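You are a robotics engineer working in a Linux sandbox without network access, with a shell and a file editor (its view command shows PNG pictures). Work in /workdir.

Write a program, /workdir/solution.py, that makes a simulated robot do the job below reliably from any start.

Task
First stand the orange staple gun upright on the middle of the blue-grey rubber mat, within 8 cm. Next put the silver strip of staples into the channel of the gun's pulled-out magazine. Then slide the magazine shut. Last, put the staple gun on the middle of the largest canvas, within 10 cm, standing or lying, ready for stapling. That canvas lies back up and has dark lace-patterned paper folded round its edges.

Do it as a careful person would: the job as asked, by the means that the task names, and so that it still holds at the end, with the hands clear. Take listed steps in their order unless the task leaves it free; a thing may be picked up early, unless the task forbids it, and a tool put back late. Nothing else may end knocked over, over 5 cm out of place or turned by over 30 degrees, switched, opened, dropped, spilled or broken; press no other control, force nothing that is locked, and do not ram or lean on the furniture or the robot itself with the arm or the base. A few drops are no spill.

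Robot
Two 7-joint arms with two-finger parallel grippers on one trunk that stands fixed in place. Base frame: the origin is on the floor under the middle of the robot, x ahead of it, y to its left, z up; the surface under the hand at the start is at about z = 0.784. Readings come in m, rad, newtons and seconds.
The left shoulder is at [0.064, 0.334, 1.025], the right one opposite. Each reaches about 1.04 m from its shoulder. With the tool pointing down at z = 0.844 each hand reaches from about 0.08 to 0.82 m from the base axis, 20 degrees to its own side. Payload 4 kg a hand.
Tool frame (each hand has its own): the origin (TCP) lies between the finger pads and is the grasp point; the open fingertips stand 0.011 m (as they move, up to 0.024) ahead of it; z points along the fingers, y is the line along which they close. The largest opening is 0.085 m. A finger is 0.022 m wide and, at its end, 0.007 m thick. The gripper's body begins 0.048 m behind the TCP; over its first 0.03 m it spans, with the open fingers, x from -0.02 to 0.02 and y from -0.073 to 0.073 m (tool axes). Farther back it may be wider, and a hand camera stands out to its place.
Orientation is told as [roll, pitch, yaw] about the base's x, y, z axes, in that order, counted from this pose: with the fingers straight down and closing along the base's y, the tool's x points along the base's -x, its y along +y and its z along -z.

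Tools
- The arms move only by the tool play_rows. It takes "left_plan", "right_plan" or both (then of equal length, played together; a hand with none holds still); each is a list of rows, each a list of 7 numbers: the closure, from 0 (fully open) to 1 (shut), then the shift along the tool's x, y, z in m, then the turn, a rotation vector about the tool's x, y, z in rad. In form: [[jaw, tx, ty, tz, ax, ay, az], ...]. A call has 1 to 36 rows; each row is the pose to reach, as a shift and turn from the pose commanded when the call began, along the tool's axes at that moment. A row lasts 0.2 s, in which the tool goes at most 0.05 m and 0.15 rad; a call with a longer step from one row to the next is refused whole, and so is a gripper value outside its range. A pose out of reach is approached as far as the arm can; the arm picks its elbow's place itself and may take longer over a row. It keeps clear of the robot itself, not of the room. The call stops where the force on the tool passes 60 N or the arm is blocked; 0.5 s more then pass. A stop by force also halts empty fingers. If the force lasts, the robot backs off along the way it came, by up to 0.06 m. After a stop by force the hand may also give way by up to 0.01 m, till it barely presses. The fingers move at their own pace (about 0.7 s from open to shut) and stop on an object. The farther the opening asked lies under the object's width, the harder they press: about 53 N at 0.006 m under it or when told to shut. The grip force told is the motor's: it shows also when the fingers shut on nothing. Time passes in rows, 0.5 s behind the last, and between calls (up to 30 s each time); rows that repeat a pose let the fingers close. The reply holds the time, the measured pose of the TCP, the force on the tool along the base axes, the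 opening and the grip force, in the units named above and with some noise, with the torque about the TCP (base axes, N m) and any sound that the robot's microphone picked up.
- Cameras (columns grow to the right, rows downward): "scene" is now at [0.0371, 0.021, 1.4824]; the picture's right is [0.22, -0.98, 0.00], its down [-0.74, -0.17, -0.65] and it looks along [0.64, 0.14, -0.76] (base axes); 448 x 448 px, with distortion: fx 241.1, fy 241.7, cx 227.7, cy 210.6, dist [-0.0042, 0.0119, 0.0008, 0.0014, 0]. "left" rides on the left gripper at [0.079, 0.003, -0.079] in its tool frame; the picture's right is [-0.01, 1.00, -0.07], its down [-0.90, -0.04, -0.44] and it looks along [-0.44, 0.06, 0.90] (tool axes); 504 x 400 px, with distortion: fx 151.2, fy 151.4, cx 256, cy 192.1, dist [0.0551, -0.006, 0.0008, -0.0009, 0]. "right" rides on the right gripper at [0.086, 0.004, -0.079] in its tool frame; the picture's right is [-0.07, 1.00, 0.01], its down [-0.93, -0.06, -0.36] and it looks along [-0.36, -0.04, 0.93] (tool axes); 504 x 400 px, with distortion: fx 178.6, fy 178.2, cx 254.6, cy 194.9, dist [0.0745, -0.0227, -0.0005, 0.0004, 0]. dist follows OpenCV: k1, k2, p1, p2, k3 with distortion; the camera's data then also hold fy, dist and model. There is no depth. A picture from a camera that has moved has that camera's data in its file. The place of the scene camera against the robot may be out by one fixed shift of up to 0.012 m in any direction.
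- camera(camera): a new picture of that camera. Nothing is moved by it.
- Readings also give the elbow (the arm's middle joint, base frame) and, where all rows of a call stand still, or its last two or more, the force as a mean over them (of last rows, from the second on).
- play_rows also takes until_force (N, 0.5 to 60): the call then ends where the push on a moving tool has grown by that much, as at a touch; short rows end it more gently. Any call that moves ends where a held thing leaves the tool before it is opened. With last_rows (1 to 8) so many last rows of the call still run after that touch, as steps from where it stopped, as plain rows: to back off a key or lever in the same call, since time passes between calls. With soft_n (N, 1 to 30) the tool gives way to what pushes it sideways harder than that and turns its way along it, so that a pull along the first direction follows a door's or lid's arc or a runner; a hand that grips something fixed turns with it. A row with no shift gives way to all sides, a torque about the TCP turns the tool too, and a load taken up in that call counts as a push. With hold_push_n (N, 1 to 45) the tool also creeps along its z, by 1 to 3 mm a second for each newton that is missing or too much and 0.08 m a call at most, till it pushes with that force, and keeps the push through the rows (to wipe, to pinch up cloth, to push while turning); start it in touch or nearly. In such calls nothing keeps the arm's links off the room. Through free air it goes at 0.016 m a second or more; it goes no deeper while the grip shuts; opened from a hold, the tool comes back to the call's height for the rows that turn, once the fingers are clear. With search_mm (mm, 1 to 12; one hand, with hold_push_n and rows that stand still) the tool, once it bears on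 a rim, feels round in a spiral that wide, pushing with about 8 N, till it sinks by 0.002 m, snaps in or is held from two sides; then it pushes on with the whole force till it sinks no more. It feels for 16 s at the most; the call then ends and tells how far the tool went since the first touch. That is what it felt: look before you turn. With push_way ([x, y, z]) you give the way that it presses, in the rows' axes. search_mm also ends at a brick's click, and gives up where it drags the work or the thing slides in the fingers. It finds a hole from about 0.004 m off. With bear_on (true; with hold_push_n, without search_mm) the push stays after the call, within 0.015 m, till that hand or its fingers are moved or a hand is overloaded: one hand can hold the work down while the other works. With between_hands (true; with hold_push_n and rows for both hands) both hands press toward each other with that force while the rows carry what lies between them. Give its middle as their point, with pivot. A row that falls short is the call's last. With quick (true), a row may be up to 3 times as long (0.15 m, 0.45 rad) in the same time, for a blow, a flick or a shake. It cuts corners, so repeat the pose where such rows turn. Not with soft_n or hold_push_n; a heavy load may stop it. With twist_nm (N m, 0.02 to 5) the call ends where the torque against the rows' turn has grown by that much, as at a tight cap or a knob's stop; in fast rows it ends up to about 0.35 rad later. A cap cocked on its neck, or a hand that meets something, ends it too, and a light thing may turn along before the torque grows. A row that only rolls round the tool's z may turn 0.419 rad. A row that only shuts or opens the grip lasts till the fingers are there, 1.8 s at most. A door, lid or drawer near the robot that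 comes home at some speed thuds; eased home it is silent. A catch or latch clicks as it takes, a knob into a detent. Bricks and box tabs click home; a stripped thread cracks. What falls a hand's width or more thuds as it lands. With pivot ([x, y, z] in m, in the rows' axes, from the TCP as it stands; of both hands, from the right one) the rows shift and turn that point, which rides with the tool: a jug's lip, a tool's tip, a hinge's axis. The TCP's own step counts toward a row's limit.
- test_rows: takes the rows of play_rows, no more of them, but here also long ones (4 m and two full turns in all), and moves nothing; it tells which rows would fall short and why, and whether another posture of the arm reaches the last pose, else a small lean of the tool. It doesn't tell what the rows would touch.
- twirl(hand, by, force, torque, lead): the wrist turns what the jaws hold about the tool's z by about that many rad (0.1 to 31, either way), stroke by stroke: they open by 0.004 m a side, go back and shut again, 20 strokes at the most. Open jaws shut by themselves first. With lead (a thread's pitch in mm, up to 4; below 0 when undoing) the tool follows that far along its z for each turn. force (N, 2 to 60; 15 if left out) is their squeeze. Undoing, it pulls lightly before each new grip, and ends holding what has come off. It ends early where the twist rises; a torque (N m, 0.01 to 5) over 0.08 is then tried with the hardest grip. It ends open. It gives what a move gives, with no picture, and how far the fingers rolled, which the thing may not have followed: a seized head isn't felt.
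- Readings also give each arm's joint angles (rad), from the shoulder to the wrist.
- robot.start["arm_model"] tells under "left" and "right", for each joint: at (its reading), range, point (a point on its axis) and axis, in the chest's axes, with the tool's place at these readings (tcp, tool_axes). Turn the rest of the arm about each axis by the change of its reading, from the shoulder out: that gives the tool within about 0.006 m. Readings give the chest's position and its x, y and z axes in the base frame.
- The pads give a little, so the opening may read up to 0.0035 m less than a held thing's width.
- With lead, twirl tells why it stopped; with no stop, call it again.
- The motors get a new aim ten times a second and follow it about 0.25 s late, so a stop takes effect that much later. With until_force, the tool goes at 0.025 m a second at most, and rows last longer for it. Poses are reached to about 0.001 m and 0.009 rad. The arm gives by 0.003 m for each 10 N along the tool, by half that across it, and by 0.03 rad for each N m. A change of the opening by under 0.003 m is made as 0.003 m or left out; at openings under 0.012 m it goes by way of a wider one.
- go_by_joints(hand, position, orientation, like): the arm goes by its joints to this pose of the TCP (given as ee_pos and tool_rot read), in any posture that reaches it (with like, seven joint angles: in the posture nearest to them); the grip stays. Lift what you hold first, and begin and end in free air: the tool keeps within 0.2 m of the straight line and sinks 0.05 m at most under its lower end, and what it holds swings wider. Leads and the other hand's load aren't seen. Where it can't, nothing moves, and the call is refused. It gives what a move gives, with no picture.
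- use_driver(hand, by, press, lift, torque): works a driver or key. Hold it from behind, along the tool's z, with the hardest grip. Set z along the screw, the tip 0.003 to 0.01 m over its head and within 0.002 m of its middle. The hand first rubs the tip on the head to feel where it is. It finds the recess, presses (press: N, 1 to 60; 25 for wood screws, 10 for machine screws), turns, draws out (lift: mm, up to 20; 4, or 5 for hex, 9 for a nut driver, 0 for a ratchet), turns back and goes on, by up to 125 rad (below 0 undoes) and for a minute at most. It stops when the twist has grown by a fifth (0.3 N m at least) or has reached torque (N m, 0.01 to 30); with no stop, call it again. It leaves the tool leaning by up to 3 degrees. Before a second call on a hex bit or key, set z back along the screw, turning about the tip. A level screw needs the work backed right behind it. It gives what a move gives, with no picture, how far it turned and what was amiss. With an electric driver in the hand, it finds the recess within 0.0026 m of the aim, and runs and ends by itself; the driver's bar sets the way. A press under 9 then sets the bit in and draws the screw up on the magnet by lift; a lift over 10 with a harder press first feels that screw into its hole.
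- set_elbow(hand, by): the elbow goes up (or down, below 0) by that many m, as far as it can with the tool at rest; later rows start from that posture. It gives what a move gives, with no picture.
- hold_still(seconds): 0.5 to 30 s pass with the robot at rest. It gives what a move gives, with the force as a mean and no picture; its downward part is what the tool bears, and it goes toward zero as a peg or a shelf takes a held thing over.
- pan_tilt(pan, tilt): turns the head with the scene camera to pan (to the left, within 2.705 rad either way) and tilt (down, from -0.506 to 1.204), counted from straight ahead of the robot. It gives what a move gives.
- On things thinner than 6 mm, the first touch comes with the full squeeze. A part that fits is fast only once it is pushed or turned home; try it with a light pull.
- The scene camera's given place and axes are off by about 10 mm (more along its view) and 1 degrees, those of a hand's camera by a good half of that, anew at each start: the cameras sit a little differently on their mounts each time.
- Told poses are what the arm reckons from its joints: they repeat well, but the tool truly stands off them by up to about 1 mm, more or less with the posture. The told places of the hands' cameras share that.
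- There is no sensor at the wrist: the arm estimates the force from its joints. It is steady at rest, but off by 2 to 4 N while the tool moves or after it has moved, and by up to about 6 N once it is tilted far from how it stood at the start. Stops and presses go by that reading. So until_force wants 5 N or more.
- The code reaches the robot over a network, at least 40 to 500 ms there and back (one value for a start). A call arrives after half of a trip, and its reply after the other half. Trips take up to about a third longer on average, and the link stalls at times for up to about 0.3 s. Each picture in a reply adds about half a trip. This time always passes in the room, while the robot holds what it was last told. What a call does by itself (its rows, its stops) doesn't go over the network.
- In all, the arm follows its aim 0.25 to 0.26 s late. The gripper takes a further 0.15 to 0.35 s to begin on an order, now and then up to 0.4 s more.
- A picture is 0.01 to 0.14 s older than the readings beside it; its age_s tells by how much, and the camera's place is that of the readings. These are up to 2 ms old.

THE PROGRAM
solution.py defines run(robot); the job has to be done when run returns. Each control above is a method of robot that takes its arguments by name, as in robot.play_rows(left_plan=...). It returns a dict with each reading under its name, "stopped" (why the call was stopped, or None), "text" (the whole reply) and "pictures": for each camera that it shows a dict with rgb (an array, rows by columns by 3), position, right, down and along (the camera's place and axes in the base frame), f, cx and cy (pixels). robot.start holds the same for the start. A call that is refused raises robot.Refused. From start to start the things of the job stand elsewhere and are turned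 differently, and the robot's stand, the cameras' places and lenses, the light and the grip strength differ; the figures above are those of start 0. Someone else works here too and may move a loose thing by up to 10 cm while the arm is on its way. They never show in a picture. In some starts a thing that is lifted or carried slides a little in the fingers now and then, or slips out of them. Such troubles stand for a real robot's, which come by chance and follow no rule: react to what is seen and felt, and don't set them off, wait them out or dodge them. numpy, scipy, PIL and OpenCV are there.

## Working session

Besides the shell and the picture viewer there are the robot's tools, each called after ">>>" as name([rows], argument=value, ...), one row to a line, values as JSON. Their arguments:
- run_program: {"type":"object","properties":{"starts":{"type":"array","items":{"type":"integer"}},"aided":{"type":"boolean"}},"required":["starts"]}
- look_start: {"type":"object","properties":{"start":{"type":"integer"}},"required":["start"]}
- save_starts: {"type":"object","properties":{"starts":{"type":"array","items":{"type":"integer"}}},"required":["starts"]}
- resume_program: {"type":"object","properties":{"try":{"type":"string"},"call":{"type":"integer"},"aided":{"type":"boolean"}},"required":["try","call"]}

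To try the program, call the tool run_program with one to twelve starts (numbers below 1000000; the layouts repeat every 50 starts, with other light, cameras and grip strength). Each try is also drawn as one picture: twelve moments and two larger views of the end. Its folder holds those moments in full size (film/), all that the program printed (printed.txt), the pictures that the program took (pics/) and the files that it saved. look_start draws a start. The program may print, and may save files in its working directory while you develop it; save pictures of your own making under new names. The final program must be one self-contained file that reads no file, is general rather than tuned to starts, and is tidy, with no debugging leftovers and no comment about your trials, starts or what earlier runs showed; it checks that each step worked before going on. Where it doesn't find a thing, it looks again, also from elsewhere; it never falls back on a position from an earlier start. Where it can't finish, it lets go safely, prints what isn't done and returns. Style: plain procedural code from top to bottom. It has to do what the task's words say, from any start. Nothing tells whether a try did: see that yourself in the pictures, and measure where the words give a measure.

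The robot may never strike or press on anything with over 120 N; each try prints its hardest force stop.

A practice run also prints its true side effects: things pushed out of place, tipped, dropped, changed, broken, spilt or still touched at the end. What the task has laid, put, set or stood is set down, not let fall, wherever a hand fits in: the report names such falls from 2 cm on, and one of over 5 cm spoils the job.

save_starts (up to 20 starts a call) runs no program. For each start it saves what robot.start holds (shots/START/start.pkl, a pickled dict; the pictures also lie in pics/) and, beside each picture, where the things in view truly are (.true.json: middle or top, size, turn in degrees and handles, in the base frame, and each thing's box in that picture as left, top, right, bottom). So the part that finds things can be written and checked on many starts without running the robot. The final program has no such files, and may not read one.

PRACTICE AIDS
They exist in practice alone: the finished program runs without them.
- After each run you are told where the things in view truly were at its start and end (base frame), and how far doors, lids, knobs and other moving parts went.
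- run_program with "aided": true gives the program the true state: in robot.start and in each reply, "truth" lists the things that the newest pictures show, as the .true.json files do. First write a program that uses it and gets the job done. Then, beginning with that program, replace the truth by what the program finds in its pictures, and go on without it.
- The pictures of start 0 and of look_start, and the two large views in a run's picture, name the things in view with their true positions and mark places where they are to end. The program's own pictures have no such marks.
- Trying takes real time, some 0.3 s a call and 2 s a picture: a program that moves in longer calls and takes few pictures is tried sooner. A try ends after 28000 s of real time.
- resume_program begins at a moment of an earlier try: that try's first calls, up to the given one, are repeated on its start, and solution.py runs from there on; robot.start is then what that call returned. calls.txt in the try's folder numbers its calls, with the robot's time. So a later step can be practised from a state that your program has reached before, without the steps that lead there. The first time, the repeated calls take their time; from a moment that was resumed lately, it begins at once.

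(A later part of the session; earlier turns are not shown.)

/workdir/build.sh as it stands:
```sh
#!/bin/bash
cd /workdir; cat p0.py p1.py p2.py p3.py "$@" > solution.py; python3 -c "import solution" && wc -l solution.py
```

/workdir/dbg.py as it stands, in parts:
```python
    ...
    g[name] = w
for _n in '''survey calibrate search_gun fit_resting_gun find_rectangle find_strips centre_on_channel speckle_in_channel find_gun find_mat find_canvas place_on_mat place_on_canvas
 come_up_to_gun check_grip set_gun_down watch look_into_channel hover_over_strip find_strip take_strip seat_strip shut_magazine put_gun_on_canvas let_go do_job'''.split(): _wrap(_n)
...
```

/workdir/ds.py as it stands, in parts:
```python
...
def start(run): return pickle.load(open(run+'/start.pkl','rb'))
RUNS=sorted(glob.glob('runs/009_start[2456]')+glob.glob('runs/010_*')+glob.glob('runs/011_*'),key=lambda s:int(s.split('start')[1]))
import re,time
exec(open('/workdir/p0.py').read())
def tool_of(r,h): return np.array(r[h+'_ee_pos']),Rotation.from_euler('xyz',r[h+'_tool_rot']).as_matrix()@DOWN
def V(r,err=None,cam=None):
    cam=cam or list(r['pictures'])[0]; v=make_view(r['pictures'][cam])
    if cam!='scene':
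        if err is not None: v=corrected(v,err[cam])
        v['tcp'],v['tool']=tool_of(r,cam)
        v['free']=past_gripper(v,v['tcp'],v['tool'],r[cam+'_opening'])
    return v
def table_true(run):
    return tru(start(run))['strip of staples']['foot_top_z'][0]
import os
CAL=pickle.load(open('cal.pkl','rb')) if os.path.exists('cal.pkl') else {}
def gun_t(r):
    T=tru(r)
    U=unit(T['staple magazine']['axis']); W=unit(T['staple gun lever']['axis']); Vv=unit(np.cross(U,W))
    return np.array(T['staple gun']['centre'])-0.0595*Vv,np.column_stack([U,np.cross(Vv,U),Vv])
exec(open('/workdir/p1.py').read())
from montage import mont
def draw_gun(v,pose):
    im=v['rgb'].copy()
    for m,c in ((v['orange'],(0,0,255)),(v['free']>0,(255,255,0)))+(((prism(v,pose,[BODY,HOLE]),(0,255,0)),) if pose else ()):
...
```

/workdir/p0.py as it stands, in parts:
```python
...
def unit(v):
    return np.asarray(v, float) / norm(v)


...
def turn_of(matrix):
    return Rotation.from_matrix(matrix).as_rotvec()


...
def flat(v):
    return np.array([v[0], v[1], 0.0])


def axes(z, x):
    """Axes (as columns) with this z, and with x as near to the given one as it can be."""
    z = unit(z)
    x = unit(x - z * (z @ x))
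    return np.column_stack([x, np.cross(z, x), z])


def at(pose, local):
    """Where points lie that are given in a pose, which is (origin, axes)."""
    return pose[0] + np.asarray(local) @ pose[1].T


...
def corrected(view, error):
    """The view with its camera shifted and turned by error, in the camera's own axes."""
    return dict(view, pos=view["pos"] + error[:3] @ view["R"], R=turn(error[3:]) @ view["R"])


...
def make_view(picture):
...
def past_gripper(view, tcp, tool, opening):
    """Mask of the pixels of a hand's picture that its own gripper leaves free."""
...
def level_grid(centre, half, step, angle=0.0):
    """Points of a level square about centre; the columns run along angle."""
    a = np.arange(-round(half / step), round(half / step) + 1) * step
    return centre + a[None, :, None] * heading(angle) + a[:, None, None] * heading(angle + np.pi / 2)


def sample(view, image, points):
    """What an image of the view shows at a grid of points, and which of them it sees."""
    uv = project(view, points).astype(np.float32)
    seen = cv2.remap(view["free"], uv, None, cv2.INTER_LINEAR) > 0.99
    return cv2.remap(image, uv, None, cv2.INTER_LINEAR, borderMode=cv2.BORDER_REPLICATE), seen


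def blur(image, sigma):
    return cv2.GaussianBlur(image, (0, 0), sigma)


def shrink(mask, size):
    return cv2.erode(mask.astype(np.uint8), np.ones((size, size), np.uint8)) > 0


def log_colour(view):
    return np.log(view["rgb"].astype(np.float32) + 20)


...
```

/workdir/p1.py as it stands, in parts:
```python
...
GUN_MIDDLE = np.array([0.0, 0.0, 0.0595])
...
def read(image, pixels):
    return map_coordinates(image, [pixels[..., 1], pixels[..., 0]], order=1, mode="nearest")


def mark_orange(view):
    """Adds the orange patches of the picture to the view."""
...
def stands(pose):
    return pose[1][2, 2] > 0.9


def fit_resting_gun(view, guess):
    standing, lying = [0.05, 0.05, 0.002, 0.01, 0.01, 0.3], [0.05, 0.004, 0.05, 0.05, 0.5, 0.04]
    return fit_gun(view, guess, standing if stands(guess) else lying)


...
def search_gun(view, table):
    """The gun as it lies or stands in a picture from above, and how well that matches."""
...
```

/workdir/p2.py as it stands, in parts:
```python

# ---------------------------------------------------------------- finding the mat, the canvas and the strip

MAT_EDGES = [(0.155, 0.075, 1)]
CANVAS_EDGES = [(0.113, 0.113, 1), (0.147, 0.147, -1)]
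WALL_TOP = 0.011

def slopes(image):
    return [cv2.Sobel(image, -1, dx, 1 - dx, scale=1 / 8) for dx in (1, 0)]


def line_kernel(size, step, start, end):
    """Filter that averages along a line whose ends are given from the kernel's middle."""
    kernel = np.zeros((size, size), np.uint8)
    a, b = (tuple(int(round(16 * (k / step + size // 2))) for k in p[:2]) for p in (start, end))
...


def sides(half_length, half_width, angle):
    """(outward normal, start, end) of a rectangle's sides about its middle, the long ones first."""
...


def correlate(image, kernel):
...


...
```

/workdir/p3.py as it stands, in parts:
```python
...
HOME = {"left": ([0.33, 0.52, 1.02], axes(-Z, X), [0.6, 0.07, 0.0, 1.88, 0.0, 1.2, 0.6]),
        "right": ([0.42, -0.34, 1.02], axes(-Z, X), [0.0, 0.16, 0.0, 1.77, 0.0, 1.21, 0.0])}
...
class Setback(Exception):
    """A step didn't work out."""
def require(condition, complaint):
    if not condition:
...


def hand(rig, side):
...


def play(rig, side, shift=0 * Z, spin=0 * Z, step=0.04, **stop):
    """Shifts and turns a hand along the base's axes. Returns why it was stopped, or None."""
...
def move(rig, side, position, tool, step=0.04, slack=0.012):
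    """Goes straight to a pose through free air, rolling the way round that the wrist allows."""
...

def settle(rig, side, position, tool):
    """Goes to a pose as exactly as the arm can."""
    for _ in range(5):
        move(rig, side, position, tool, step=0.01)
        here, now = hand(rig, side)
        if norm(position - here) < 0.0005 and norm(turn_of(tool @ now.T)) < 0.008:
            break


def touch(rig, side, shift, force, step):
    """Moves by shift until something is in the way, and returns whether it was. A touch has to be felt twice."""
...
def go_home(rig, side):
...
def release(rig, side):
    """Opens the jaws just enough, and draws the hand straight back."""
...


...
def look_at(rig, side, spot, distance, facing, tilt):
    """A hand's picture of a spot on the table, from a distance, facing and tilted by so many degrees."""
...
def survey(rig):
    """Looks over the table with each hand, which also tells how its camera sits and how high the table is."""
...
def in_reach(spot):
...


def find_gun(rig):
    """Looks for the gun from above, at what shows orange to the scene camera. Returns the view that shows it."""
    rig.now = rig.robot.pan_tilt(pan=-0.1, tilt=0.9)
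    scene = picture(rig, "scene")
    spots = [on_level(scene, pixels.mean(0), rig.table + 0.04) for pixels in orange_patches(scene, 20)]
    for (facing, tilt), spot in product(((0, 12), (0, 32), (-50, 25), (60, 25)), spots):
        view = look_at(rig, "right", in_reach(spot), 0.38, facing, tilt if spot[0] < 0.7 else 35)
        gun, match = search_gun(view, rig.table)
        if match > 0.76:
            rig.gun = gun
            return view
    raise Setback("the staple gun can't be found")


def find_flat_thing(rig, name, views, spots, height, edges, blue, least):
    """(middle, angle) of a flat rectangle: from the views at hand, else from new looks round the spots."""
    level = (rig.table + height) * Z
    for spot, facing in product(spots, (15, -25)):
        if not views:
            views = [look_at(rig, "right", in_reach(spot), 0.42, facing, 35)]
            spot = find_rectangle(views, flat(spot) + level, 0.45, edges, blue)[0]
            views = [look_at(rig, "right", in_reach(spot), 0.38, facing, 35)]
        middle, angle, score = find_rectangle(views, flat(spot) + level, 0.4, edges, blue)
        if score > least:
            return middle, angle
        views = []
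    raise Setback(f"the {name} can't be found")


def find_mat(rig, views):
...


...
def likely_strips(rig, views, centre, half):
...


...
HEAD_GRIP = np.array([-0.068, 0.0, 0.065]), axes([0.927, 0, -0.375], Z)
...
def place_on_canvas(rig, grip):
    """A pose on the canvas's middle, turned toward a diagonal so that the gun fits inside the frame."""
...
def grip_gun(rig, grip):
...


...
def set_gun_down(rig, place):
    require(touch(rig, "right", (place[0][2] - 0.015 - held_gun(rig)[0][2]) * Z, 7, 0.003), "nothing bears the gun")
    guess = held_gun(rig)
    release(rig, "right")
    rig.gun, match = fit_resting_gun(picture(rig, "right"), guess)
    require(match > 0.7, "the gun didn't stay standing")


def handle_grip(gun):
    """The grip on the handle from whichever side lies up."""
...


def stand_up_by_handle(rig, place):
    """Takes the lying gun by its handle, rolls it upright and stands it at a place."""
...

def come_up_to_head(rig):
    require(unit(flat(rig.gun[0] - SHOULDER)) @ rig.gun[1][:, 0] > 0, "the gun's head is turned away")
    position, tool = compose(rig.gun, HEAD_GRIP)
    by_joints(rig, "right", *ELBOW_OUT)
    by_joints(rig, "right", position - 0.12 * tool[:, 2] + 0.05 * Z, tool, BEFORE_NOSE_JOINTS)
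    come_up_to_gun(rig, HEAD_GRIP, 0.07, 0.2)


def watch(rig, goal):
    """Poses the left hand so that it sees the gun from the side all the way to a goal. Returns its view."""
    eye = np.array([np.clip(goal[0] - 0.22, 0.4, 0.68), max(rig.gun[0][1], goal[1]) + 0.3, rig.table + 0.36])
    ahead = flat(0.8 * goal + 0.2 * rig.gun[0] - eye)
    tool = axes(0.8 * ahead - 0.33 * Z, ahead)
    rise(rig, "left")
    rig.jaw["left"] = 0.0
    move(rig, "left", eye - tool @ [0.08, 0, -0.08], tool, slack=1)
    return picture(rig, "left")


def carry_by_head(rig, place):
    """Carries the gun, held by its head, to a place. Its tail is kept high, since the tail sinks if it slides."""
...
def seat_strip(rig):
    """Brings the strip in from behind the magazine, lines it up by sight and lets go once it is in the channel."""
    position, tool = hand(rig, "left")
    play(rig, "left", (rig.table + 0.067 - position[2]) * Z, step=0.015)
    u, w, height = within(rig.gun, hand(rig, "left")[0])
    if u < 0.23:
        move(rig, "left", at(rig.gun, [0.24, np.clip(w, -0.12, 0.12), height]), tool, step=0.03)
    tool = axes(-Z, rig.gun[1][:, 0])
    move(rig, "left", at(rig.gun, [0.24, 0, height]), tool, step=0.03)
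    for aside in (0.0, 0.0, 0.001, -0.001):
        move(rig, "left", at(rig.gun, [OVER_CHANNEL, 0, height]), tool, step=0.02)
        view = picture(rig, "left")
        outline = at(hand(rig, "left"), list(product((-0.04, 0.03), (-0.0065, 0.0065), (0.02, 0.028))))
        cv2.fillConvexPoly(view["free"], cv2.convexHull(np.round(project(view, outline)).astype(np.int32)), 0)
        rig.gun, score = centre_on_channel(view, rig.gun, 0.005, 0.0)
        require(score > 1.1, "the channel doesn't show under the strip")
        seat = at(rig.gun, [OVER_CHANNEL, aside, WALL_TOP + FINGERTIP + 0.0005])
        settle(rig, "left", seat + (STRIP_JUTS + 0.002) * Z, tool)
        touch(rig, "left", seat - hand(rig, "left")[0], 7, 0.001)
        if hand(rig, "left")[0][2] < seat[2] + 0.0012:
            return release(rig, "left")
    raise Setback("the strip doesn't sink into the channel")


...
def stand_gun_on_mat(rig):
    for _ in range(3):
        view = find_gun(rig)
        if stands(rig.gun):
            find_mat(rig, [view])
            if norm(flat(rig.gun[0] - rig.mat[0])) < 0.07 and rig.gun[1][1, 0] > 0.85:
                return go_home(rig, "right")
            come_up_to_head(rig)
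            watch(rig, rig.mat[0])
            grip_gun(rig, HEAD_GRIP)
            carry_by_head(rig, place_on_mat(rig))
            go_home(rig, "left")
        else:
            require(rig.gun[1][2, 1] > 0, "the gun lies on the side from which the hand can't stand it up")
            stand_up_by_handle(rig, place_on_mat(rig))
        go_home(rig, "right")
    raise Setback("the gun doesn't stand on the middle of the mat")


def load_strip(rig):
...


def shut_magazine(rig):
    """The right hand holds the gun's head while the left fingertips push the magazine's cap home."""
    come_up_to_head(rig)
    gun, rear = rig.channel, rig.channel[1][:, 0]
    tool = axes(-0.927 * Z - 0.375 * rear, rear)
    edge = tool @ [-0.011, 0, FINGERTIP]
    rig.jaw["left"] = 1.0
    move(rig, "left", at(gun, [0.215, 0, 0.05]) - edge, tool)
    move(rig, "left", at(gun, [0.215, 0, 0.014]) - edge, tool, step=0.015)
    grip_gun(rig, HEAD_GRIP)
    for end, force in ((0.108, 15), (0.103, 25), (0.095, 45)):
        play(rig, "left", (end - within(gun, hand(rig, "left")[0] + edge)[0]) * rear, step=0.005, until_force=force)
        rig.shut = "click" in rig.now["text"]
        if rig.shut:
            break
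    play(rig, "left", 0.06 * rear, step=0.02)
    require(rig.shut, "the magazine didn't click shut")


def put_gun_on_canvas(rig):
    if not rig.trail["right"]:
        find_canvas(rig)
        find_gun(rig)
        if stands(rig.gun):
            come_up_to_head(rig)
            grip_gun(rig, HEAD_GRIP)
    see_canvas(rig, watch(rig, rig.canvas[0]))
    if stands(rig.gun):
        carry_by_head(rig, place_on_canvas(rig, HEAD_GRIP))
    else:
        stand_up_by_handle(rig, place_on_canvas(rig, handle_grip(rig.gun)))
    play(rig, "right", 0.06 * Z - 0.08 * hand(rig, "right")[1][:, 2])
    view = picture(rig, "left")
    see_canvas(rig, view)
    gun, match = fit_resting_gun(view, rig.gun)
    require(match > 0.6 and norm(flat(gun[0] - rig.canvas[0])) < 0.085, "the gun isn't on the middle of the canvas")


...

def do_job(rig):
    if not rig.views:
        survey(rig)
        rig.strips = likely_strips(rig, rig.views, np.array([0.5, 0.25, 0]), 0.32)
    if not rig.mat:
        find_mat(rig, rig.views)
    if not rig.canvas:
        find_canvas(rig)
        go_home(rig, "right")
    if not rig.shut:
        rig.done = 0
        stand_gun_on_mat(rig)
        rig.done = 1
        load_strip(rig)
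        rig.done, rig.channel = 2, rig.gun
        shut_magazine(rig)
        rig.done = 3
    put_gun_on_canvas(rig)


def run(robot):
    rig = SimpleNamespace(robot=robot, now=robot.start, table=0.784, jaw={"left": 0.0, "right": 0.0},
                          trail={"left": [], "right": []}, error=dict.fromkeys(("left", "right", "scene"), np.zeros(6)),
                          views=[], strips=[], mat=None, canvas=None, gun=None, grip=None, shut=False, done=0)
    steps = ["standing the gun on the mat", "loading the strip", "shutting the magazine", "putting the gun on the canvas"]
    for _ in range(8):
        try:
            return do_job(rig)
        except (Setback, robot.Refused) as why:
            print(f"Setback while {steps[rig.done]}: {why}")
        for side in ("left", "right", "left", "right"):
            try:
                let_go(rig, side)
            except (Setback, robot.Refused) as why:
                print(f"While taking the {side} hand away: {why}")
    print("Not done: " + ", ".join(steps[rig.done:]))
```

View /workdir/start0/pics/000_scene.png

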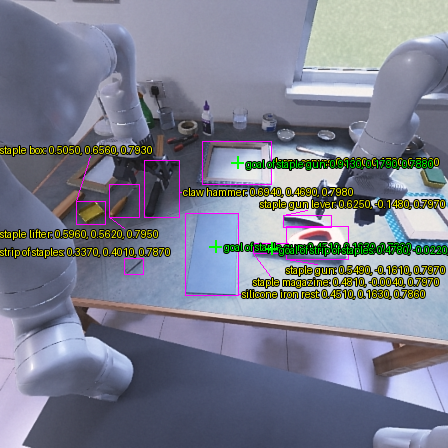

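```bash
cd /workdir && ls runs | tail -20 && ls runs/012_start2 | head -80 | tr '\n' ' ' && grep -v '^   [0-9]* pic' runs/012_start2/printed.txt | grep '^>' | cut -c1-170 | head -120
```

```text
010_start7
010_start8
010_start9
011_start11
011_start12
011_start13
011_start14
011_start15
011_start16
011_start17
011_start18
011_start19
011_start20
011_start21
011_start22
012_start0
012_start2
013_start2
014_start2
015_start2
calls.txt film film.png pics printed.txt s005_survey.pkl s008_survey.pkl s011_survey.pkl s014_survey.pkl s017_survey.pkl s020_survey.pkl s025_survey.pkl s028_survey.pkl s031_survey.pkl s034_survey.pkl s037_survey.pkl s042_find_canvas.pkl s045_find_canvas.pkl s049_find_gun.pkl s052_find_gun.pkl s055_come_up_to_gun.pkl s062_find_gun.pkl s065_find_gun.pkl s068_come_up_to_gun.pkl s073_check_grip.pkl s076_check_grip.pkl s079_check_grip.pkl s082_check_grip.pkl s088_set_gun_down.pkl s096_find_gun.pkl s099_find_gun.pkl s102_find_gun.pkl s107_look_into_channel.pkl s110_look_into_channel.pkl s115_hover_over_strip.pkl s118_hover_over_strip.pkl s128_seat_strip.pkl s141_look_into_channel.pkl s144_look_into_channel.pkl s149_come_up_to_gun.pkl s159_watch.pkl s162_check_grip.pkl s165_check_grip.pkl s168_check_grip.pkl s172_check_grip.pkl s175_check_grip.pkl s178_check_grip.pkl s184_set_gun_down.pkl s187_put_gun_on_canvas.pkl solution.py start.pkl > survey/calibrate ([-0.0059  0.0028 -0.0008  0.0038  0.0005 -0.0035] 0.7738 1109) 1.4s
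> survey/calibrate ([ 0.0054 -0.0035  0.0001  0.0019  0.01   -0.0023] 0.7737 634) 1.1s
> do_job/survey None 2.9s
> do_job/find_strips (([0.4664 0.2992 0.7817] 1.1868 1.0794) ([0.4652 0.2596 0.7817] 2.0944 0.4455) ([0.8096 0.3124 0.7817] 0.2094 0.3605)) 6.1s
> find_mat/find_rectangle ([0.438  0.076  0.7797] 0.8727 0.9193) 0.4s
> do_job/find_mat None 0.4s
> find_canvas/find_rectangle ([0.93   0.152  0.7877] 1.5359 0.7568) 0.2s
> find_canvas/find_rectangle ([0.93   0.152  0.7877] 1.5359 0.8734) 0.2s
> do_job/find_canvas None 0.5s
> find_gun/search_gun (([ 0.4627 -0.2018  0.7921] rpy[91.3 -2.4 89.3]) 0.9211) 0.3s
> do_job/find_gun view 0.3s
> do_job/place_on_mat ([0.438  0.066  0.7797] rpy[  0.   0. 100.]) 0.2s
> come_up_to_gun/fit_resting_gun (([ 0.4438 -0.2218  0.7901] rpy[91.2 -0.6 91.3]) 0.3954) 0.0s
> let_go None 0.0s
> let_go None 0.0s
> let_go None 0.0s
> let_go None 0.0s
> find_gun/search_gun (([ 0.4448 -0.294   0.7915] rpy[88.9 -2.  90.7]) 0.9361) 0.3s
> do_job/find_gun view 0.3s
> do_job/place_on_mat ([0.398  0.056  0.7797] rpy[ 0.  0. 90.]) 0.2s
> come_up_to_gun/fit_resting_gun (([ 0.444  -0.2974  0.7867] rpy[87.2 -0.2 92. ]) 0.9673) 0.0s
> do_job/come_up_to_gun None 0.1s
> fit check_grip (([ 0.443  -0.2992  0.8254] rpy[88.  -0.4 92.5]) 0.9579) guess ([ 0.4427 -0.2944  0.8297] rpy[89.1 -1.8 90.4])
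> do_job/check_grip False 0.1s
> fit check_grip (([ 0.5042 -0.1895  0.814 ] rpy[46.6 -0.5 89.7]) 0.9304) guess ([ 0.5043 -0.1909  0.8141] rpy[45.1  0.1 90.2])
> do_job/check_grip True 0.1s
> fit check_grip (([ 0.5638 -0.0535  0.819 ] rpy[-0.2 -0.  89.8]) 0.9339) guess ([ 0.5629 -0.0533  0.8189] rpy[-0.1 -0.  90.2])
> do_job/check_grip True 0.1s
> fit check_grip (([0.3979 0.0563 0.8145] rpy[-0.3 -0.3 90. ]) 0.9419) guess ([0.3987 0.0561 0.8139] rpy[-0.2 -0.1 89.8])
> do_job/check_grip True 0.1s
> set_gun_down/fit_resting_gun (([0.3982 0.0565 0.7794] rpy[-0.4 -0.3 90.8]) 0.9262) 0.0s
> do_job/set_gun_down None 0.1s
> find_gun/search_gun (([ 0.4143 -0.0278  0.7787] rpy[ 0.   0.  59.6]) 0.1114) 0.3s
> find_gun/search_gun (([0.4003 0.0557 0.7787] rpy[-0.3 -0.2 90.2]) 0.8874) 0.3s
> do_job/find_gun view 0.7s
> find_mat/find_rectangle ([0.438  0.076  0.7797] 0.8727 0.6256) 0.3s
> do_job/find_mat None 0.3s
> fit look_into_channel (([0.3954 0.0582 0.7789] rpy[-0.2 -0.2 88.7]) 0.8362) guess ([0.4003 0.0557 0.7787] rpy[-0.3 -0.2 90.2])
> look_into_channel/centre_on_channel (([0.3977 0.0582 0.7797] rpy[ 0.   0.  89.9]) 2.4282) 0.3s
> look_into_channel/speckle_in_channel 0.0018732548 0.0s
> do_job/look_into_channel False 0.4s
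> hover_over_strip/find_strips (([0.4664 0.2992 0.7817] 1.1519 1.3324)) 2.0s
> hover_over_strip/find_strips (([0.4656 0.2992 0.7817] 1.1519 1.3863)) 2.1s
> find_strip/hover_over_strip ([0.4656 0.2992 0.7817] [0.4067 0.9135 0.    ]) 4.2s
> take_strip/find_strip ([0.4656 0.2992 0.7817] [0.4067 0.9135 0.    ]) 4.2s
> do_job/take_strip None 4.2s
> seat_strip/centre_on_channel (([0.3977 0.0582 0.7792] rpy[ 0.   0.  89.9]) 1.8081) 0.0s
> do_job/seat_strip None 0.1s
> fit look_into_channel (([0.395  0.0578 0.7793] rpy[ 0.  -0.  88.8]) 0.8604) guess ([0.3977 0.0582 0.7792] rpy[ 0.   0.  89.9])
> look_into_channel/centre_on_channel (([0.3981 0.0577 0.7797] rpy[ 0.  0. 90.]) 2.4752) 0.3s
> look_into_channel/speckle_in_channel 0.022566557 0.0s
> do_job/look_into_channel True 0.4s
> come_up_to_gun/fit_resting_gun (([0.3983 0.0542 0.7805] rpy[-0.   0.1 89.6]) 0.9394) 0.0s
> shut_magazine/come_up_to_gun None 0.1s
> do_job/shut_magazine None 0.1s
> put_gun_on_canvas/watch view 0.0s
> put_gun_on_canvas/find_rectangle ([0.93   0.156  0.7877] 1.5359 0.6448) 0.2s
> put_gun_on_canvas/place_on_canvas ([0.9248 0.153  0.7737] rpy[ 0.   0.  29.5]) 0.0s
> fit check_grip (([0.3983 0.0546 0.8281] rpy[  0.4 -10.5  90.2]) 0.9044) guess ([0.3985 0.0536 0.8296] rpy[  0.4 -10.4  90.2])
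> put_gun_on_canvas/check_grip True 0.1s
> fit check_grip (([0.5894 0.0923 0.8297] rpy[  0.4 -14.1  68.5]) 0.8463) guess ([0.5849 0.0887 0.8319] rpy[  0.5 -11.5  68.2])
> put_gun_on_canvas/check_grip False 0.1s
> fit check_grip (([0.5852 0.0893 0.8293] rpy[ -0.3 -12.9  69.1]) 0.8175) guess ([0.5846 0.0888 0.8309] rpy[  0.1 -11.3  68.7])
> put_gun_on_canvas/check_grip True 0.1s
> fit check_grip (([0.7656 0.1212 0.8347] rpy[ 0.3 -8.7 47.9]) 0.8352) guess ([0.7672 0.1242 0.8314] rpy[  0.3 -11.6  47.9])
> put_gun_on_canvas/check_grip True 0.1s
> fit check_grip (([0.9249 0.1543 0.8329] rpy[  0.3 -10.6  29.8]) 0.8581) guess ([0.9248 0.1526 0.8325] rpy[  0.1 -11.2  29.7])
> put_gun_on_canvas/check_grip True 0.1s
> fit check_grip (([0.9257 0.1534 0.8031] rpy[-0.1 -0.9 29.6]) 0.8406) guess ([0.9256 0.1527 0.8035] rpy[-0.2 -0.2 29.4])
> put_gun_on_canvas/check_grip True 0.1s
> set_gun_down/fit_resting_gun (([0.9237 0.154  0.7757] rpy[ 0.2 -1.  28.9]) 0.9593) 0.0s
> put_gun_on_canvas/set_gun_down None 0.1s
> put_gun_on_canvas/find_rectangle ([0.934  0.152  0.7877] 1.5359 0.4859) 0.2s
> put_gun_on_canvas/fit_resting_gun (([0.9255 0.1534 0.7747] rpy[ 0.1 -1.1 29.6]) 0.9075) 0.0s
> do_job/put_gun_on_canvas None 0.9s
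> do_job None 8.1s
```

```bash
cd /workdir && mkdir -p old && cp p0.py p1.py p2.py p3.py old/ && python3 - <<'EOF'
import re
def sub(file, old, new):
    s = open(file).read()
    assert s.count(old) == 1, (file, s.count(old), old[:60])
    open(file, 'w').write(s.replace(old, new))
def func(file, name, new):
    s = open(file).read()
    m = re.search(r'^def %s\(.*?(?=^\S|\Z)' % name, s, re.S | re.M)
    m = re.search(r'^def %s\([^\n]*\n(?:(?:[ \t][^\n]*)?\n)*' % name, s, re.M)
    assert m, name
    open(file, 'w').write(s[:m.start()] + (new.strip('\n') + '\n\n\n' if new else '') + s[m.end():])
open('ed.py','w').write('''import re
def sub(file, old, new):
    s = open(file).read()
    assert s.count(old) == 1, (file, s.count(old), old[:60])
    open(file, 'w').write(s.replace(old, new))
def func(file, name, new):
    s = open(file).read()
    m = re.search(r'^def %s\\([^\\n]*\\n(?:(?:[ \\t][^\\n]*)?\\n)*' % name, s, re.M)
    assert m, name
    t = s[:m.start()] + (new.strip('\\n') + '\\n\\n\\n' if new else '') + s[m.end():]
    open(file, 'w').write(t.rstrip('\\n') + '\\n')
''')
EOF
python3 - <<'EOF'
import os; os.chdir('/workdir')
from ed import *
sub('p2.py', '''MAT_EDGES = [(0.155, 0.075, 1)]
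CANVAS_EDGES = [(0.113, 0.113, 1), (0.147, 0.147, -1)]
''', '''MAT = SimpleNamespace(name="mat", height=0.006, edges=[(0.155, 0.075, 1)], blue=1.0, least=0.5)
CANVAS = SimpleNamespace(name="canvas", height=0.014, edges=[(0.113, 0.113, 1), (0.147, 0.147, -1)],
                         blue=1.3, least=0.4)
''')
sub('p2.py', '''the mat, the canvas and the strip
''', '''the mat, the canvas and the strip
# Edges are (half length, half width, 1 or -1 as the colour gets warmer or cooler outward).
''')
func('p2.py', 'find_rectangle', '''
def find_rectangle(views, thing, centre, reach):
    """The likeliest place of the mat or the canvas within reach of centre, as (middle, angle, score)."""
    step = 0.004
    radius = max(np.hypot(a, b) for a, b, _ in thing.edges) + 3 * step
    grid = level_grid(centre, reach + radius, step)
    total, count = 0.0, 0.0
    for view in views:
        colour = blur(log_colour(view), 1.0)
        warmth, seen = sample(view, colour[..., 0] - thing.blue * colour[..., 2], grid)
        slope, seen = np.array(slopes(blur(warmth, 1.2))), shrink(seen, 5)
        total = total + seen * slope / np.hypot(norm(slope, axis=0), 0.015)
        count = count + seen
    field = total / np.maximum(count, 1)
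    allowed = (norm(grid - centre, axis=-1) < reach).astype(np.uint8)
    best = (centre, 0.0, -1.0)
    for angle in np.radians(np.arange(0, 180, 2)):
        lines = [(sign * n, norm(p - q), line_kernel(2 * int(radius / step) + 1, step, p, q))
                 for a, b, sign in thing.edges for n, p, q in sides(a, b, angle)]
        score = sum(correlate(field[k], sum(n[k] * length * line for n, length, line in lines)) for k in (0, 1))
        _, top, _, (col, row) = cv2.minMaxLoc(score / sum(line[1] for line in lines), allowed)
        best = max(best, (grid[row, col], angle, top), key=lambda found: found[2])
    return best
''')
func('p3.py', 'settle', '''
def settle(rig, side, position, tool):
    """Goes to a pose as exactly as the arm can. Part of each miss is chance, so only part is made up for."""
    move(rig, side, position, tool, step=0.01)
    for _ in range(4):
        here, now = hand(rig, side)
        if norm(position - here) < 0.0004 and norm(turn_of(tool @ now.T)) < 0.008:
            break
        play(rig, side, 0.6 * (position - here), 0.6 * turn_of(tool @ now.T))
''')
func('p3.py', 'picture', '''
def picture(rig, side):
    rig.now = rig.robot.hold_still(seconds=0.5)
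    view = corrected(make_view(rig.robot.camera(camera=side)["pictures"][side]), rig.error[side])
    view["free"] = past_gripper(view, *hand(rig, side), rig.now[side + "_opening"])
    mark_orange(view)
    return view
''')
func('p3.py', 'find_gun', '''
def find_gun(rig):
    """Looks for the gun where it was last seen, then all over the table. Returns the view that shows it."""
    last_seen = [at(rig.gun, GUN_MIDDLE)] if rig.gun else []
    for spot in last_seen + [(0.5, -0.25, 0), (0.5, 0.1, 0), (0.8, 0.0, 0)]:
        for facing, tilt in ((0, 35 if rig.gun and stands(rig.gun) else 12), (55, 30), (-35, 30)):
            view = look_at(rig, "right", in_reach(spot), 0.38, facing, tilt if spot[0] < 0.7 else 35)
            gun, match = search_gun(view, rig.table)
            if match > 0.76:
                rig.gun = gun
                return view
            if match > 0.55:
                spot = at(gun, GUN_MIDDLE)
    raise Setback("the staple gun can't be found")
''')
func('p3.py', 'find_flat_thing', '''
def find_flat_thing(rig, thing, x, views=()):
    """(middle, angle) of the mat or the canvas: from the views at hand, else from looks across the table at x."""
    for y, facing in product((0.0, -0.25, 0.25), (15, -25)):
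        spot = np.array([x, y, rig.table + thing.height])
        if not views:
            spot = find_rectangle([look_at(rig, "right", spot, 0.42, facing, 35)], thing, spot, 0.3)[0]
            views = [look_at(rig, "right", in_reach(spot), 0.38, facing, 35)]
        middle, angle, score = find_rectangle(views, thing, spot, 0.3)
        if score > thing.least:
            return middle, angle
        views = ()
    raise Setback(f"the {thing.name} can't be found")


def follow(view, thing, place):
    """The place of the mat or the canvas, renewed if the view shows that it has been moved."""
    there, nearby = (find_rectangle([view], thing, place[0], reach) for reach in (0.01, 0.13))
    return nearby[:2] if nearby[2] > max(thing.least, there[2] + 0.15) else place
''')
func('p3.py', 'find_mat', '')
func('p3.py', 'find_canvas', '')
func('p3.py', 'see_canvas', '')
func('p3.py', 'watch', '''
def watch(rig, goal):
    """Poses the left hand so that its camera sees the gun from the side all the way to a goal."""
    eye = np.array([np.clip(goal[0] - 0.22, 0.4, 0.68), max(rig.gun[0][1], goal[1]) + 0.3, rig.table + 0.36])
    tool = axes(unit(0.7 * goal + 0.3 * rig.gun[0] + 0.08 * Z - eye) + 0.08 * Z, Z)
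    rig.jaw["left"] = 0.0
    move(rig, "left", eye - tool @ [0.08, 0, -0.08], tool, slack=1)
''')
sub('p3.py', '''            find_mat(rig, [view])
''', '''            rig.mat = follow(view, MAT, rig.mat)
''')
sub('p3.py', '''touch(rig, "left", seat - hand(rig, "left")[0], 7, 0.001)''', '''touch(rig, "left", (seat[2] - hand(rig, "left")[0][2]) * Z, 7, 0.001)''')
sub('p3.py', '''    come_up_to_head(rig)
    gun, rear = rig.channel, rig.channel[1][:, 0]
''', '''    gun, rear = rig.gun, rig.gun[1][:, 0]
    come_up_to_head(rig)
''')
sub('p3.py', '''    require(rig.shut, "the magazine didn't click shut")
''', '''    release(rig, "right")
    require(rig.shut, "the magazine didn't click shut")
    for side in HOME:
        go_home(rig, side)
''')
func('p3.py', 'put_gun_on_canvas', '''
def put_gun_on_canvas(rig):
    rig.canvas = find_flat_thing(rig, CANVAS, 0.83)
    find_gun(rig)
    watch(rig, rig.canvas[0])
    if stands(rig.gun):
        come_up_to_head(rig)
        grip_gun(rig, HEAD_GRIP)
        carry_by_head(rig, place_on_canvas(rig, HEAD_GRIP))
    else:
        stand_up_by_handle(rig, place_on_canvas(rig, handle_grip(rig.gun)))
    play(rig, "right", 0.06 * Z - 0.08 * hand(rig, "right")[1][:, 2])
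    view = picture(rig, "left")
    rig.canvas = follow(view, CANVAS, rig.canvas)
    gun, match = fit_resting_gun(view, rig.gun)
    require(match > 0.6 and norm(flat(gun[0] - rig.canvas[0])) < 0.085, "the gun isn't on the middle of the canvas")
''')
func('p3.py', 'do_job', '''
def do_job(rig):
    if not rig.views:
        survey(rig)
        rig.strips = likely_strips(rig, rig.views, np.array([0.5, 0.25, 0]), 0.32)
    if not rig.mat:
        rig.mat = find_flat_thing(rig, MAT, 0.47, rig.views)
    if not rig.shut:
        rig.done = 0
        stand_gun_on_mat(rig)
        rig.done = 1
        load_strip(rig)
        rig.done = 2
        shut_magazine(rig)
    rig.done = 3
    put_gun_on_canvas(rig)
''')
sub('p3.py', '''error=dict.fromkeys(("left", "right", "scene"), np.zeros(6))''', '''error=dict.fromkeys(HOME, np.zeros(6))''')
sub('dbg.py', 'find_mat find_canvas', 'find_flat_thing follow')
EOF
./build.sh dbg.py
cat > sm.sh <<'EOF'
#!/bin/bash
# summary of runs
for d in $(ls -d /workdir/runs/$1_* | sort -t t -k3 -n); do echo "== $(basename $d)"; grep -E "^(Setback|While|Not done|END|Traceback|REFUSED|[A-Za-z]*Error)" $d/printed.txt | cut -c1-220; done
EOF
chmod +x sm.sh
```

```text
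1141 solution.py
```

>>> run_program(starts=[0,3,5,10], aided=true)

```text
start 0: the program ran to its end; ended at 360 s after 191 calls; force stops 0; side effects: none; picture: runs/016_start0/film.png
truly, at the start (base frame, m): staple gun middle [0.549, -0.161, 0.797], turned -153.0 degrees; iron rest top [0.451, 0.163, 0.789], turned -80.0 degrees; strip of staples middle [0.337, 0.401, 0.787], turned 62.0 degrees; staple channel top [0.478, -0.022, 0.797], turned -153.0 degrees; staple magazine middle [0.481, -0.004, 0.797], slid to 0.095 (shut 0.0, open 0.095); large canvas middle [0.913, 0.179, 0.792], turned -82.0 degrees; silicone iron rest middle [0.451, 0.163, 0.786], turned -80.0 degrees; staple gun lever middle [0.625, -0.148, 0.797], turned to -0.0 degrees (shut 0.0, open 27.0); staple lifter middle [0.596, 0.562, 0.795], turned -4.0 degrees; staple box middle [0.505, 0.656, 0.793], turned -32.0 degrees; claw hammer middle [0.694, 0.469, 0.798], turned 11.0 degrees
truly, at the end (base frame, m): staple gun middle [0.908, 0.173, 0.844], turned -49.0 degrees; iron rest top [0.451, 0.163, 0.789], turned -80.0 degrees; staple channel top [0.946, 0.207, 0.788], turned -49.0 degrees; staple magazine middle [0.959, 0.218, 0.793], slid to 0.0 (shut 0.0, open 0.095); large canvas middle [0.913, 0.18, 0.792], turned -82.0 degrees; staple gun lever middle [0.912, 0.177, 0.921], turned to -0.0 degrees (shut 0.0, open 27.0); claw hammer middle [0.694, 0.469, 0.798], turned 11.0 degrees; black lace paper middle [0.916, 0.178, 0.788], its own corners [[0.744, 0.293, 0.8], [0.791, 0.009, 0.805], [1.085, 0.048, 0.784], [1.047, 0.334, 0.802]], 86% lying open; pencil middle [0.76, 0.599, 0.787], turned 0.0 degrees; staple lifter middle [0.596, 0.562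, 0.795], turned -4.0 degrees; ruler middle [0.927, 0.559, 0.785], turned 20.0 degrees; staple box middle [0.505, 0.656, 0.793], turned -32.0 degrees; silicone iron rest middle [0.451, 0.163, 0.786], turned -80.0 degrees; old canvas middle [0.75, 0.741, 0.791], turned -95.0 degrees; flat brush middle [1.064, -0.182, 0.791], turned -101.0 degrees; pine offcut middle [0.511, 0.768, 0.793], turned -6.0 degrees
truly, parts that move: staple magazine slides from 0 (shut) to 95 (open) mm: 95 at the start, -0 to 95 on the way, 0 at the end; staple gun lever turns from 0 (shut) to 27 (open) degrees: -0 at the start, -0 to -0 on the way, -0 at the end

start 3: the program ran to its end; ended at 344 s after 183 calls; force stops 0; side effects: none; picture: runs/016_start3/film.png
truly, at the start (base frame, m): staple gun middle [0.504, -0.235, 0.803], turned 163.0 degrees; iron rest top [0.414, -0.015, 0.791], turned -6.0 degrees; strip of staples middle [0.32, 0.171, 0.79], turned -49.0 degrees; staple channel top [0.441, -0.092, 0.81], turned 163.0 degrees; staple magazine middle [0.445, -0.075, 0.81], slid to 0.095 (shut 0.0, open 0.095); large canvas middle [0.748, -0.145, 0.794], turned 7.0 degrees; silicone iron rest middle [0.414, -0.015, 0.789], turned -6.0 degrees; staple gun lever middle [0.581, -0.226, 0.798], turned to -0.0 degrees (shut 0.0, open 27.0); small canvas middle [0.669, -0.638, 0.795], turned -83.0 degrees; teal dotted cotton middle [0.67, -0.638, 0.786], its own corners [[0.518, -0.517, 0.786], [0.548, -0.786, 0.786], [0.818, -0.757, 0.786], [0.787, -0.488, 0.787]], 100% lying open; black lace paper middle [0.749, -0.143, 0.79], its own corners [[0.633, -0.313, 0.803], [0.918, -0.268, 0.808], [0.881, 0.026, 0.786], [0.595, -0.01, 0.805]], 87%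 lying open
truly, at the end (base frame, m): staple gun middle [0.74, -0.148, 0.847], turned -55.0 degrees; iron rest top [0.414, -0.015, 0.791], turned -6.0 degrees; staple channel top [0.782, -0.118, 0.791], turned -55.0 degrees; staple magazine middle [0.796, -0.109, 0.795], slid to 0.0 (shut 0.0, open 0.095); large canvas middle [0.748, -0.145, 0.794], turned 7.0 degrees; staple gun lever middle [0.745, -0.144, 0.924], turned to -0.0 degrees (shut 0.0, open 27.0); black lace paper middle [0.749, -0.143, 0.79], its own corners [[0.634, -0.314, 0.803], [0.918, -0.268, 0.808], [0.881, 0.026, 0.786], [0.595, -0.011, 0.805]], 86% lying open; claw hammer middle [0.63, 0.361, 0.8], turned 8.0 degrees; staple lifter middle [0.579, 0.475, 0.797], turned 18.0 degrees; silicone iron rest middle [0.414, -0.015, 0.789], turned -6.0 degrees; staple box middle [0.5, 0.576, 0.796], turned -50.0 degrees; small canvas middle [0.669, -0.638, 0.795], turned -83.0 degrees; teal dotted cotton middle [0.67, -0.638, 0.786], its own corners [[0.518, -0.517, 0.786], [0.548, -0.786, 0.786], [0.818, -0.757, 0.786], [0.787, -0.488, 0.787]], 100% lying open; pencil middle [0.782, 0.51, 0.79], turned -18.0 degrees
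truly, parts that move: staple magazine slides from 0 (shut) to 95 (open) mm: 95 at the start, -0 to 95 on the way, 0 at the end; staple gun lever turns from 0 (shut) to 27 (open) degrees: -0 at the start, -0 to -0 on the way, -0 at the end

start 5: the program ran to its end; ended at 518 s after 286 calls; force stops 0; side effects: none; picture: runs/016_start5/film.png
truly, at the start (base frame, m): staple gun middle [0.54, -0.257, 0.804], turned 163.0 degrees; iron rest top [0.397, -0.047, 0.795], turned 103.0 degrees; strip of staples middle [0.466, 0.155, 0.793], turned 171.0 degrees; staple channel top [0.488, -0.11, 0.807], turned 163.0 degrees; staple magazine middle [0.493, -0.093, 0.807], slid to 0.0949 (shut 0.0, open 0.095); large canvas middle [0.982, 0.049, 0.798], turned 93.0 degrees; staple gun lever middle [0.617, -0.254, 0.802], turned to -0.0 degrees (shut 0.0, open 27.0); silicone iron rest middle [0.397, -0.047, 0.792], turned 103.0 degrees
truly, at the end (base frame, m): staple gun middle [0.973, 0.049, 0.85], turned -58.0 degrees; iron rest top [0.397, -0.045, 0.795], turned 103.0 degrees; staple channel top [1.017, 0.076, 0.794], turned -58.0 degrees; staple magazine middle [1.031, 0.085, 0.798], slid to 0.0 (shut 0.0, open 0.095); large canvas middle [0.982, 0.049, 0.798], turned 93.0 degrees; staple gun lever middle [0.978, 0.052, 0.927], turned to -0.0 degrees (shut 0.0, open 27.0); claw hammer middle [0.72, 0.351, 0.804], turned 5.0 degrees; black lace paper middle [0.98, 0.051, 0.794], its own corners [[1.141, -0.078, 0.806], [1.118, 0.209, 0.811], [0.822, 0.195, 0.789], [0.836, -0.093, 0.808]], 86% lying open; staple lifter middle [0.664, 0.456, 0.8], turned -10.0 degrees; pencil middle [0.848, 0.491, 0.793], turned -7.0 degrees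; staple box middle [0.61, 0.555, 0.799], turned -112.0 degrees; ruler middle [0.975, 0.418, 0.791], turned 2.0 degrees; flat brush middle [0.995, -0.365, 0.797], turned -71.0 degrees; paste dish middle [1.134, -0.208, 0.804], turned -64.0 degrees; old canvas middle [0.857, 0.628, 0.797], turned -95.0 degrees; spring clamp middle [1.047, 0.352, 0.801], turned -10.0 degrees
truly, parts that move: staple magazine slides from 0 (shut) to 95 (open) mm: 94.9 at the start, -0 to 94.9 on the way, 0 at the end; staple gun lever turns from 0 (shut) to 27 (open) degrees: -0 at the start, -0 to -0 on the way, -0 at the end

start 10: the program ran to its end; ended at 320 s after 185 calls; force stops 0; side effects: none; picture: runs/016_start10/film.png
truly, at the start (base frame, m): staple gun middle [0.544, -0.19, 0.793], turned -154.0 degrees; iron rest top [0.347, -0.011, 0.785], turned 12.0 degrees; strip of staples middle [0.282, 0.249, 0.783], turned -171.0 degrees; staple channel top [0.476, -0.05, 0.793], turned -154.0 degrees; staple magazine middle [0.479, -0.032, 0.793], slid to 0.095 (shut 0.0, open 0.095); large canvas middle [0.832, 0.109, 0.788], turned -65.0 degrees; staple gun lever middle [0.621, -0.178, 0.793], turned to -0.0 degrees (shut 0.0, open 27.0); silicone iron rest middle [0.347, -0.011, 0.782], turned 12.0 degrees; staple lifter middle [0.599, 0.52, 0.79], turned 9.0 degrees; claw hammer middle [0.641, 0.436, 0.793], turned 11.0 degrees; black lace paper middle [0.835, 0.108, 0.784], its own corners [[0.637, 0.168, 0.796], [0.766, -0.09, 0.801], [1.035, 0.033, 0.78], [0.915, 0.295, 0.798]], 87% lying open
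truly, at the end (base frame, m): staple gun middle [0.83, 0.104, 0.84], turned -40.0 degrees; iron rest top [0.346, -0.011, 0.785], turned 12.0 degrees; staple channel top [0.862, 0.143, 0.784], turned -40.0 degrees; staple magazine middle [0.873, 0.156, 0.788], slid to 0.0 (shut 0.0, open 0.095); large canvas middle [0.832, 0.109, 0.788], turned -65.0 degrees; staple gun lever middle [0.833, 0.109, 0.917], turned to -0.0 degrees (shut 0.0, open 27.0); claw hammer middle [0.641, 0.436, 0.793], turned 11.0 degrees; black lace paper middle [0.835, 0.108, 0.784], its own corners [[0.638, 0.168, 0.796], [0.766, -0.09, 0.801], [1.035, 0.033, 0.78], [0.915, 0.295, 0.798]], 87% lying open; staple lifter middle [0.599, 0.52, 0.79], turned 9.0 degrees; pencil middle [0.741, 0.579, 0.783], turned 10.0 degrees; staple box middle [0.521, 0.606, 0.789], turned -89.0 degrees; silicone iron rest middle [0.346, -0.011, 0.782], turned 12.0 degrees; flat brush middle [1.049, -0.208, 0.787], turned -73.0 degrees; spring clamp middle [0.98, 0.411, 0.792], turned -15.0 degrees; pine offcut middle [0.52, 0.747, 0.789], turned -21.0 degrees; old canvas middle [0.769, 0.728, 0.787], turned -87.0 degrees
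truly, parts that move: staple magazine slides from 0 (shut) to 95 (open) mm: 95 at the start, 0 to 95 on the way, 0 at the end; staple gun lever turns from 0 (shut) to 27 (open) degrees: -0 at the start, -0 to -0 on the way, -0 at the end
```

```bash
cd /workdir && ./sm.sh 016 && grep -h -E "^> (do_job|put_gun_on_canvas|find_gun|follow|find_flat_thing)/(search_gun|find_rectangle|fit_resting|place_on_mat)" runs/016_start[035]/printed.txt runs/016_start10/printed.txt| cut -c1-130
```

```text
== 016_start0
Setback while standing the gun on the mat: the gun is no longer where it was seen
END t 360.0 calls 191
== 016_start3
END t 343.6 calls 183
== 016_start5
Setback while standing the gun on the mat: the gun is no longer where it was seen
Setback while standing the gun on the mat: the right hand lost its hold
Setback while putting the gun on the canvas: the right hand ran into something
Setback while putting the gun on the canvas: the right hand ran into something
END t 517.9 calls 286
== 016_start10
END t 319.9 calls 185
> find_flat_thing/find_rectangle ([0.45   0.16   0.7895] 0.1745 0.9004) 0.4s
> find_gun/search_gun (([ 0.4918 -0.1675  0.7965] rpy[92.3  1.  95.8]) 0.9070) 0.3s
> do_job/place_on_mat ([0.45   0.14   0.7895] rpy[ 0.  0. 90.]) 0.2s
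> find_gun/search_gun (([ 0.5627 -0.1787  0.799 ] rpy[ 90.9  -0.3 112.3]) 0.8803) 0.3s
> do_job/place_on_mat ([0.45   0.14   0.7895] rpy[ 0.  0. 90.]) 0.2s
> find_gun/search_gun (([0.4528 0.1397 0.7883] rpy[-0.2 -0.1 89.4]) 0.9019) 0.3s
> follow/find_rectangle ([0.454  0.16   0.7895] 0.1396 0.4974) 0.2s
> follow/find_rectangle ([0.366  0.176  0.7895] 1.7104 0.5202) 0.2s
> find_flat_thing/find_rectangle ([0.914  0.176  0.7975] 0.1396 0.6523) 0.4s
> find_flat_thing/find_rectangle ([0.914  0.176  0.7975] 0.1396 0.7590) 0.5s
> find_gun/search_gun (([0.4557 0.1387 0.7885] rpy[-0.2 -0.1 89.2]) 0.9061) 0.3s
> follow/find_rectangle ([0.918  0.172  0.7975] 0.1396 0.5133) 0.3s
> follow/find_rectangle ([0.918  0.172  0.7975] 0.1396 0.5133) 0.4s
> put_gun_on_canvas/fit_resting_gun (([0.9093 0.1722 0.7858] rpy[-0.1 -1.1 41.5]) 0.8558) 0.0s
> find_flat_thing/find_rectangle ([ 0.414  -0.012   0.7918] 1.4661 0.7979) 0.5s
> find_gun/search_gun (([ 0.445  -0.2381  0.8059] rpy[93.5 -0.8 93.3]) 0.9212) 0.3s
> do_job/place_on_mat ([ 0.414  -0.032   0.7918] rpy[ 0.  0. 90.]) 0.2s
> find_gun/search_gun (([ 0.4169 -0.0307  0.7894] rpy[-0.4 -0.1 90.1]) 0.8938) 0.3s
> follow/find_rectangle ([ 0.41   -0.016   0.7918] 1.4661 0.5933) 0.2s
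> follow/find_rectangle ([ 0.41   -0.016   0.7918] 1.4661 0.5933) 0.2s
> find_flat_thing/find_rectangle ([ 0.746  -0.14    0.7998] 0.1047 0.5870) 0.4s
> find_flat_thing/find_rectangle ([ 0.746  -0.144   0.7998] 0.1396 0.5486) 0.5s
> find_gun/search_gun (([ 0.4181 -0.0332  0.7898] rpy[-0.4 -0.2 90. ]) 0.8799) 0.3s
> follow/find_rectangle ([ 0.75   -0.14    0.7998] 0.1396 0.3323) 0.3s
> follow/find_rectangle ([ 0.814  -0.148   0.7998] 0.2793 0.3487) 0.4s
> put_gun_on_canvas/fit_resting_gun (([ 0.7409 -0.1486  0.7879] rpy[ 0.1  0.  34.4]) 0.8630) 0.0s
> find_flat_thing/find_rectangle ([ 0.394  -0.048   0.7954] 0.2443 0.8152) 0.5s
> find_gun/search_gun (([ 0.4808 -0.2557  0.8079] rpy[93.1 -0.5 88.3]) 0.8132) 0.3s
> do_job/place_on_mat ([ 0.394  -0.068   0.7954] rpy[ 0.  0. 90.]) 0.2s
> find_gun/search_gun (([ 0.4289 -0.2391  0.8074] rpy[90.  -2.4 72. ]) 0.8650) 0.3s
> do_job/place_on_mat ([ 0.394  -0.068   0.7954] rpy[ 0.  0. 90.]) 0.2s
> find_gun/search_gun (([ 0.4584 -0.2357  0.8079] rpy[92.1 -1.  76.2]) 0.7928) 0.3s
> do_job/place_on_mat ([ 0.394  -0.068   0.7954] rpy[ 0.  0. 90.]) 0.2s
> find_gun/search_gun (([ 0.3965 -0.0673  0.7931] rpy[-0.4 -0.2 90.3]) 0.8980) 0.3s
> follow/find_rectangle ([ 0.398  -0.048   0.7954] 0.2094 0.4260) 0.2s
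> follow/find_rectangle ([ 0.33   -0.144   0.7954] 1.7453 0.5706) 0.3s
> find_flat_thing/find_rectangle ([0.974  0.052  0.8034] 0.0349 0.6970) 0.5s
> find_flat_thing/find_rectangle ([0.978  0.052  0.8034] 0.0349 0.9052) 0.5s
> find_gun/search_gun (([ 0.3962 -0.068   0.7935] rpy[-0.4 -0.2 90.7]) 0.8888) 0.3s
> find_flat_thing/find_rectangle ([0.974  0.052  0.8034] 0.0349 0.6997) 0.5s
> find_flat_thing/find_rectangle ([0.978  0.052  0.8034] 0.0349 0.9077) 0.6s
> find_gun/search_gun (([ 0.3966 -0.0678  0.7934] rpy[-0.4 -0.2 90.3]) 0.8894) 0.3s
> find_flat_thing/find_rectangle ([0.974  0.052  0.8034] 0.0349 0.6997) 0.6s
> find_flat_thing/find_rectangle ([0.978  0.052  0.8034] 0.0349 0.9079) 0.6s
> find_gun/search_gun (([ 0.3973 -0.0679  0.7934] rpy[-0.4 -0.1 89.9]) 0.8915) 0.4s
> follow/find_rectangle ([0.978  0.056  0.8034] 0.0349 0.6693) 0.3s
> follow/find_rectangle ([0.978  0.056  0.8034] 0.0349 0.6693) 0.4s
> put_gun_on_canvas/fit_resting_gun (([0.9731 0.0495 0.7921] rpy[ 0.6 -0.4 32.8]) 0.8915) 0.0s
> find_flat_thing/find_rectangle ([ 0.35   -0.012   0.7852] 1.7802 0.9443) 0.5s
> find_gun/search_gun (([ 0.4868 -0.1953  0.7934] rpy[92.6 -0.7 95.3]) 0.9189) 0.3s
> do_job/place_on_mat ([ 0.39   -0.032   0.7852] rpy[ 0.  0. 90.]) 0.2s
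> find_gun/search_gun (([ 0.3938 -0.0322  0.7838] rpy[-0.3 -0.2 90. ]) 0.9005) 0.3s
> follow/find_rectangle ([ 0.35   -0.012   0.7852] 1.7453 0.6781) 0.2s
> follow/find_rectangle ([ 0.35   -0.012   0.7852] 1.7453 0.6781) 0.3s
> find_flat_thing/find_rectangle ([0.838  0.108  0.7932] 0.4189 0.7152) 0.5s
> find_flat_thing/find_rectangle ([0.834  0.108  0.7932] 0.4189 0.6672) 0.5s
> find_gun/search_gun (([ 0.3958 -0.0332  0.7841] rpy[-0.4 -0.3 89.7]) 0.8889) 0.3s
> follow/find_rectangle ([0.838  0.104  0.7932] 0.4189 0.5731) 0.3s
> follow/find_rectangle ([0.838  0.104  0.7932] 0.4189 0.5731) 0.3s
> put_gun_on_canvas/fit_resting_gun (([0.8309 0.1044 0.7817] rpy[-0.6 -0.9 50.1]) 0.8931) 0.0s
```

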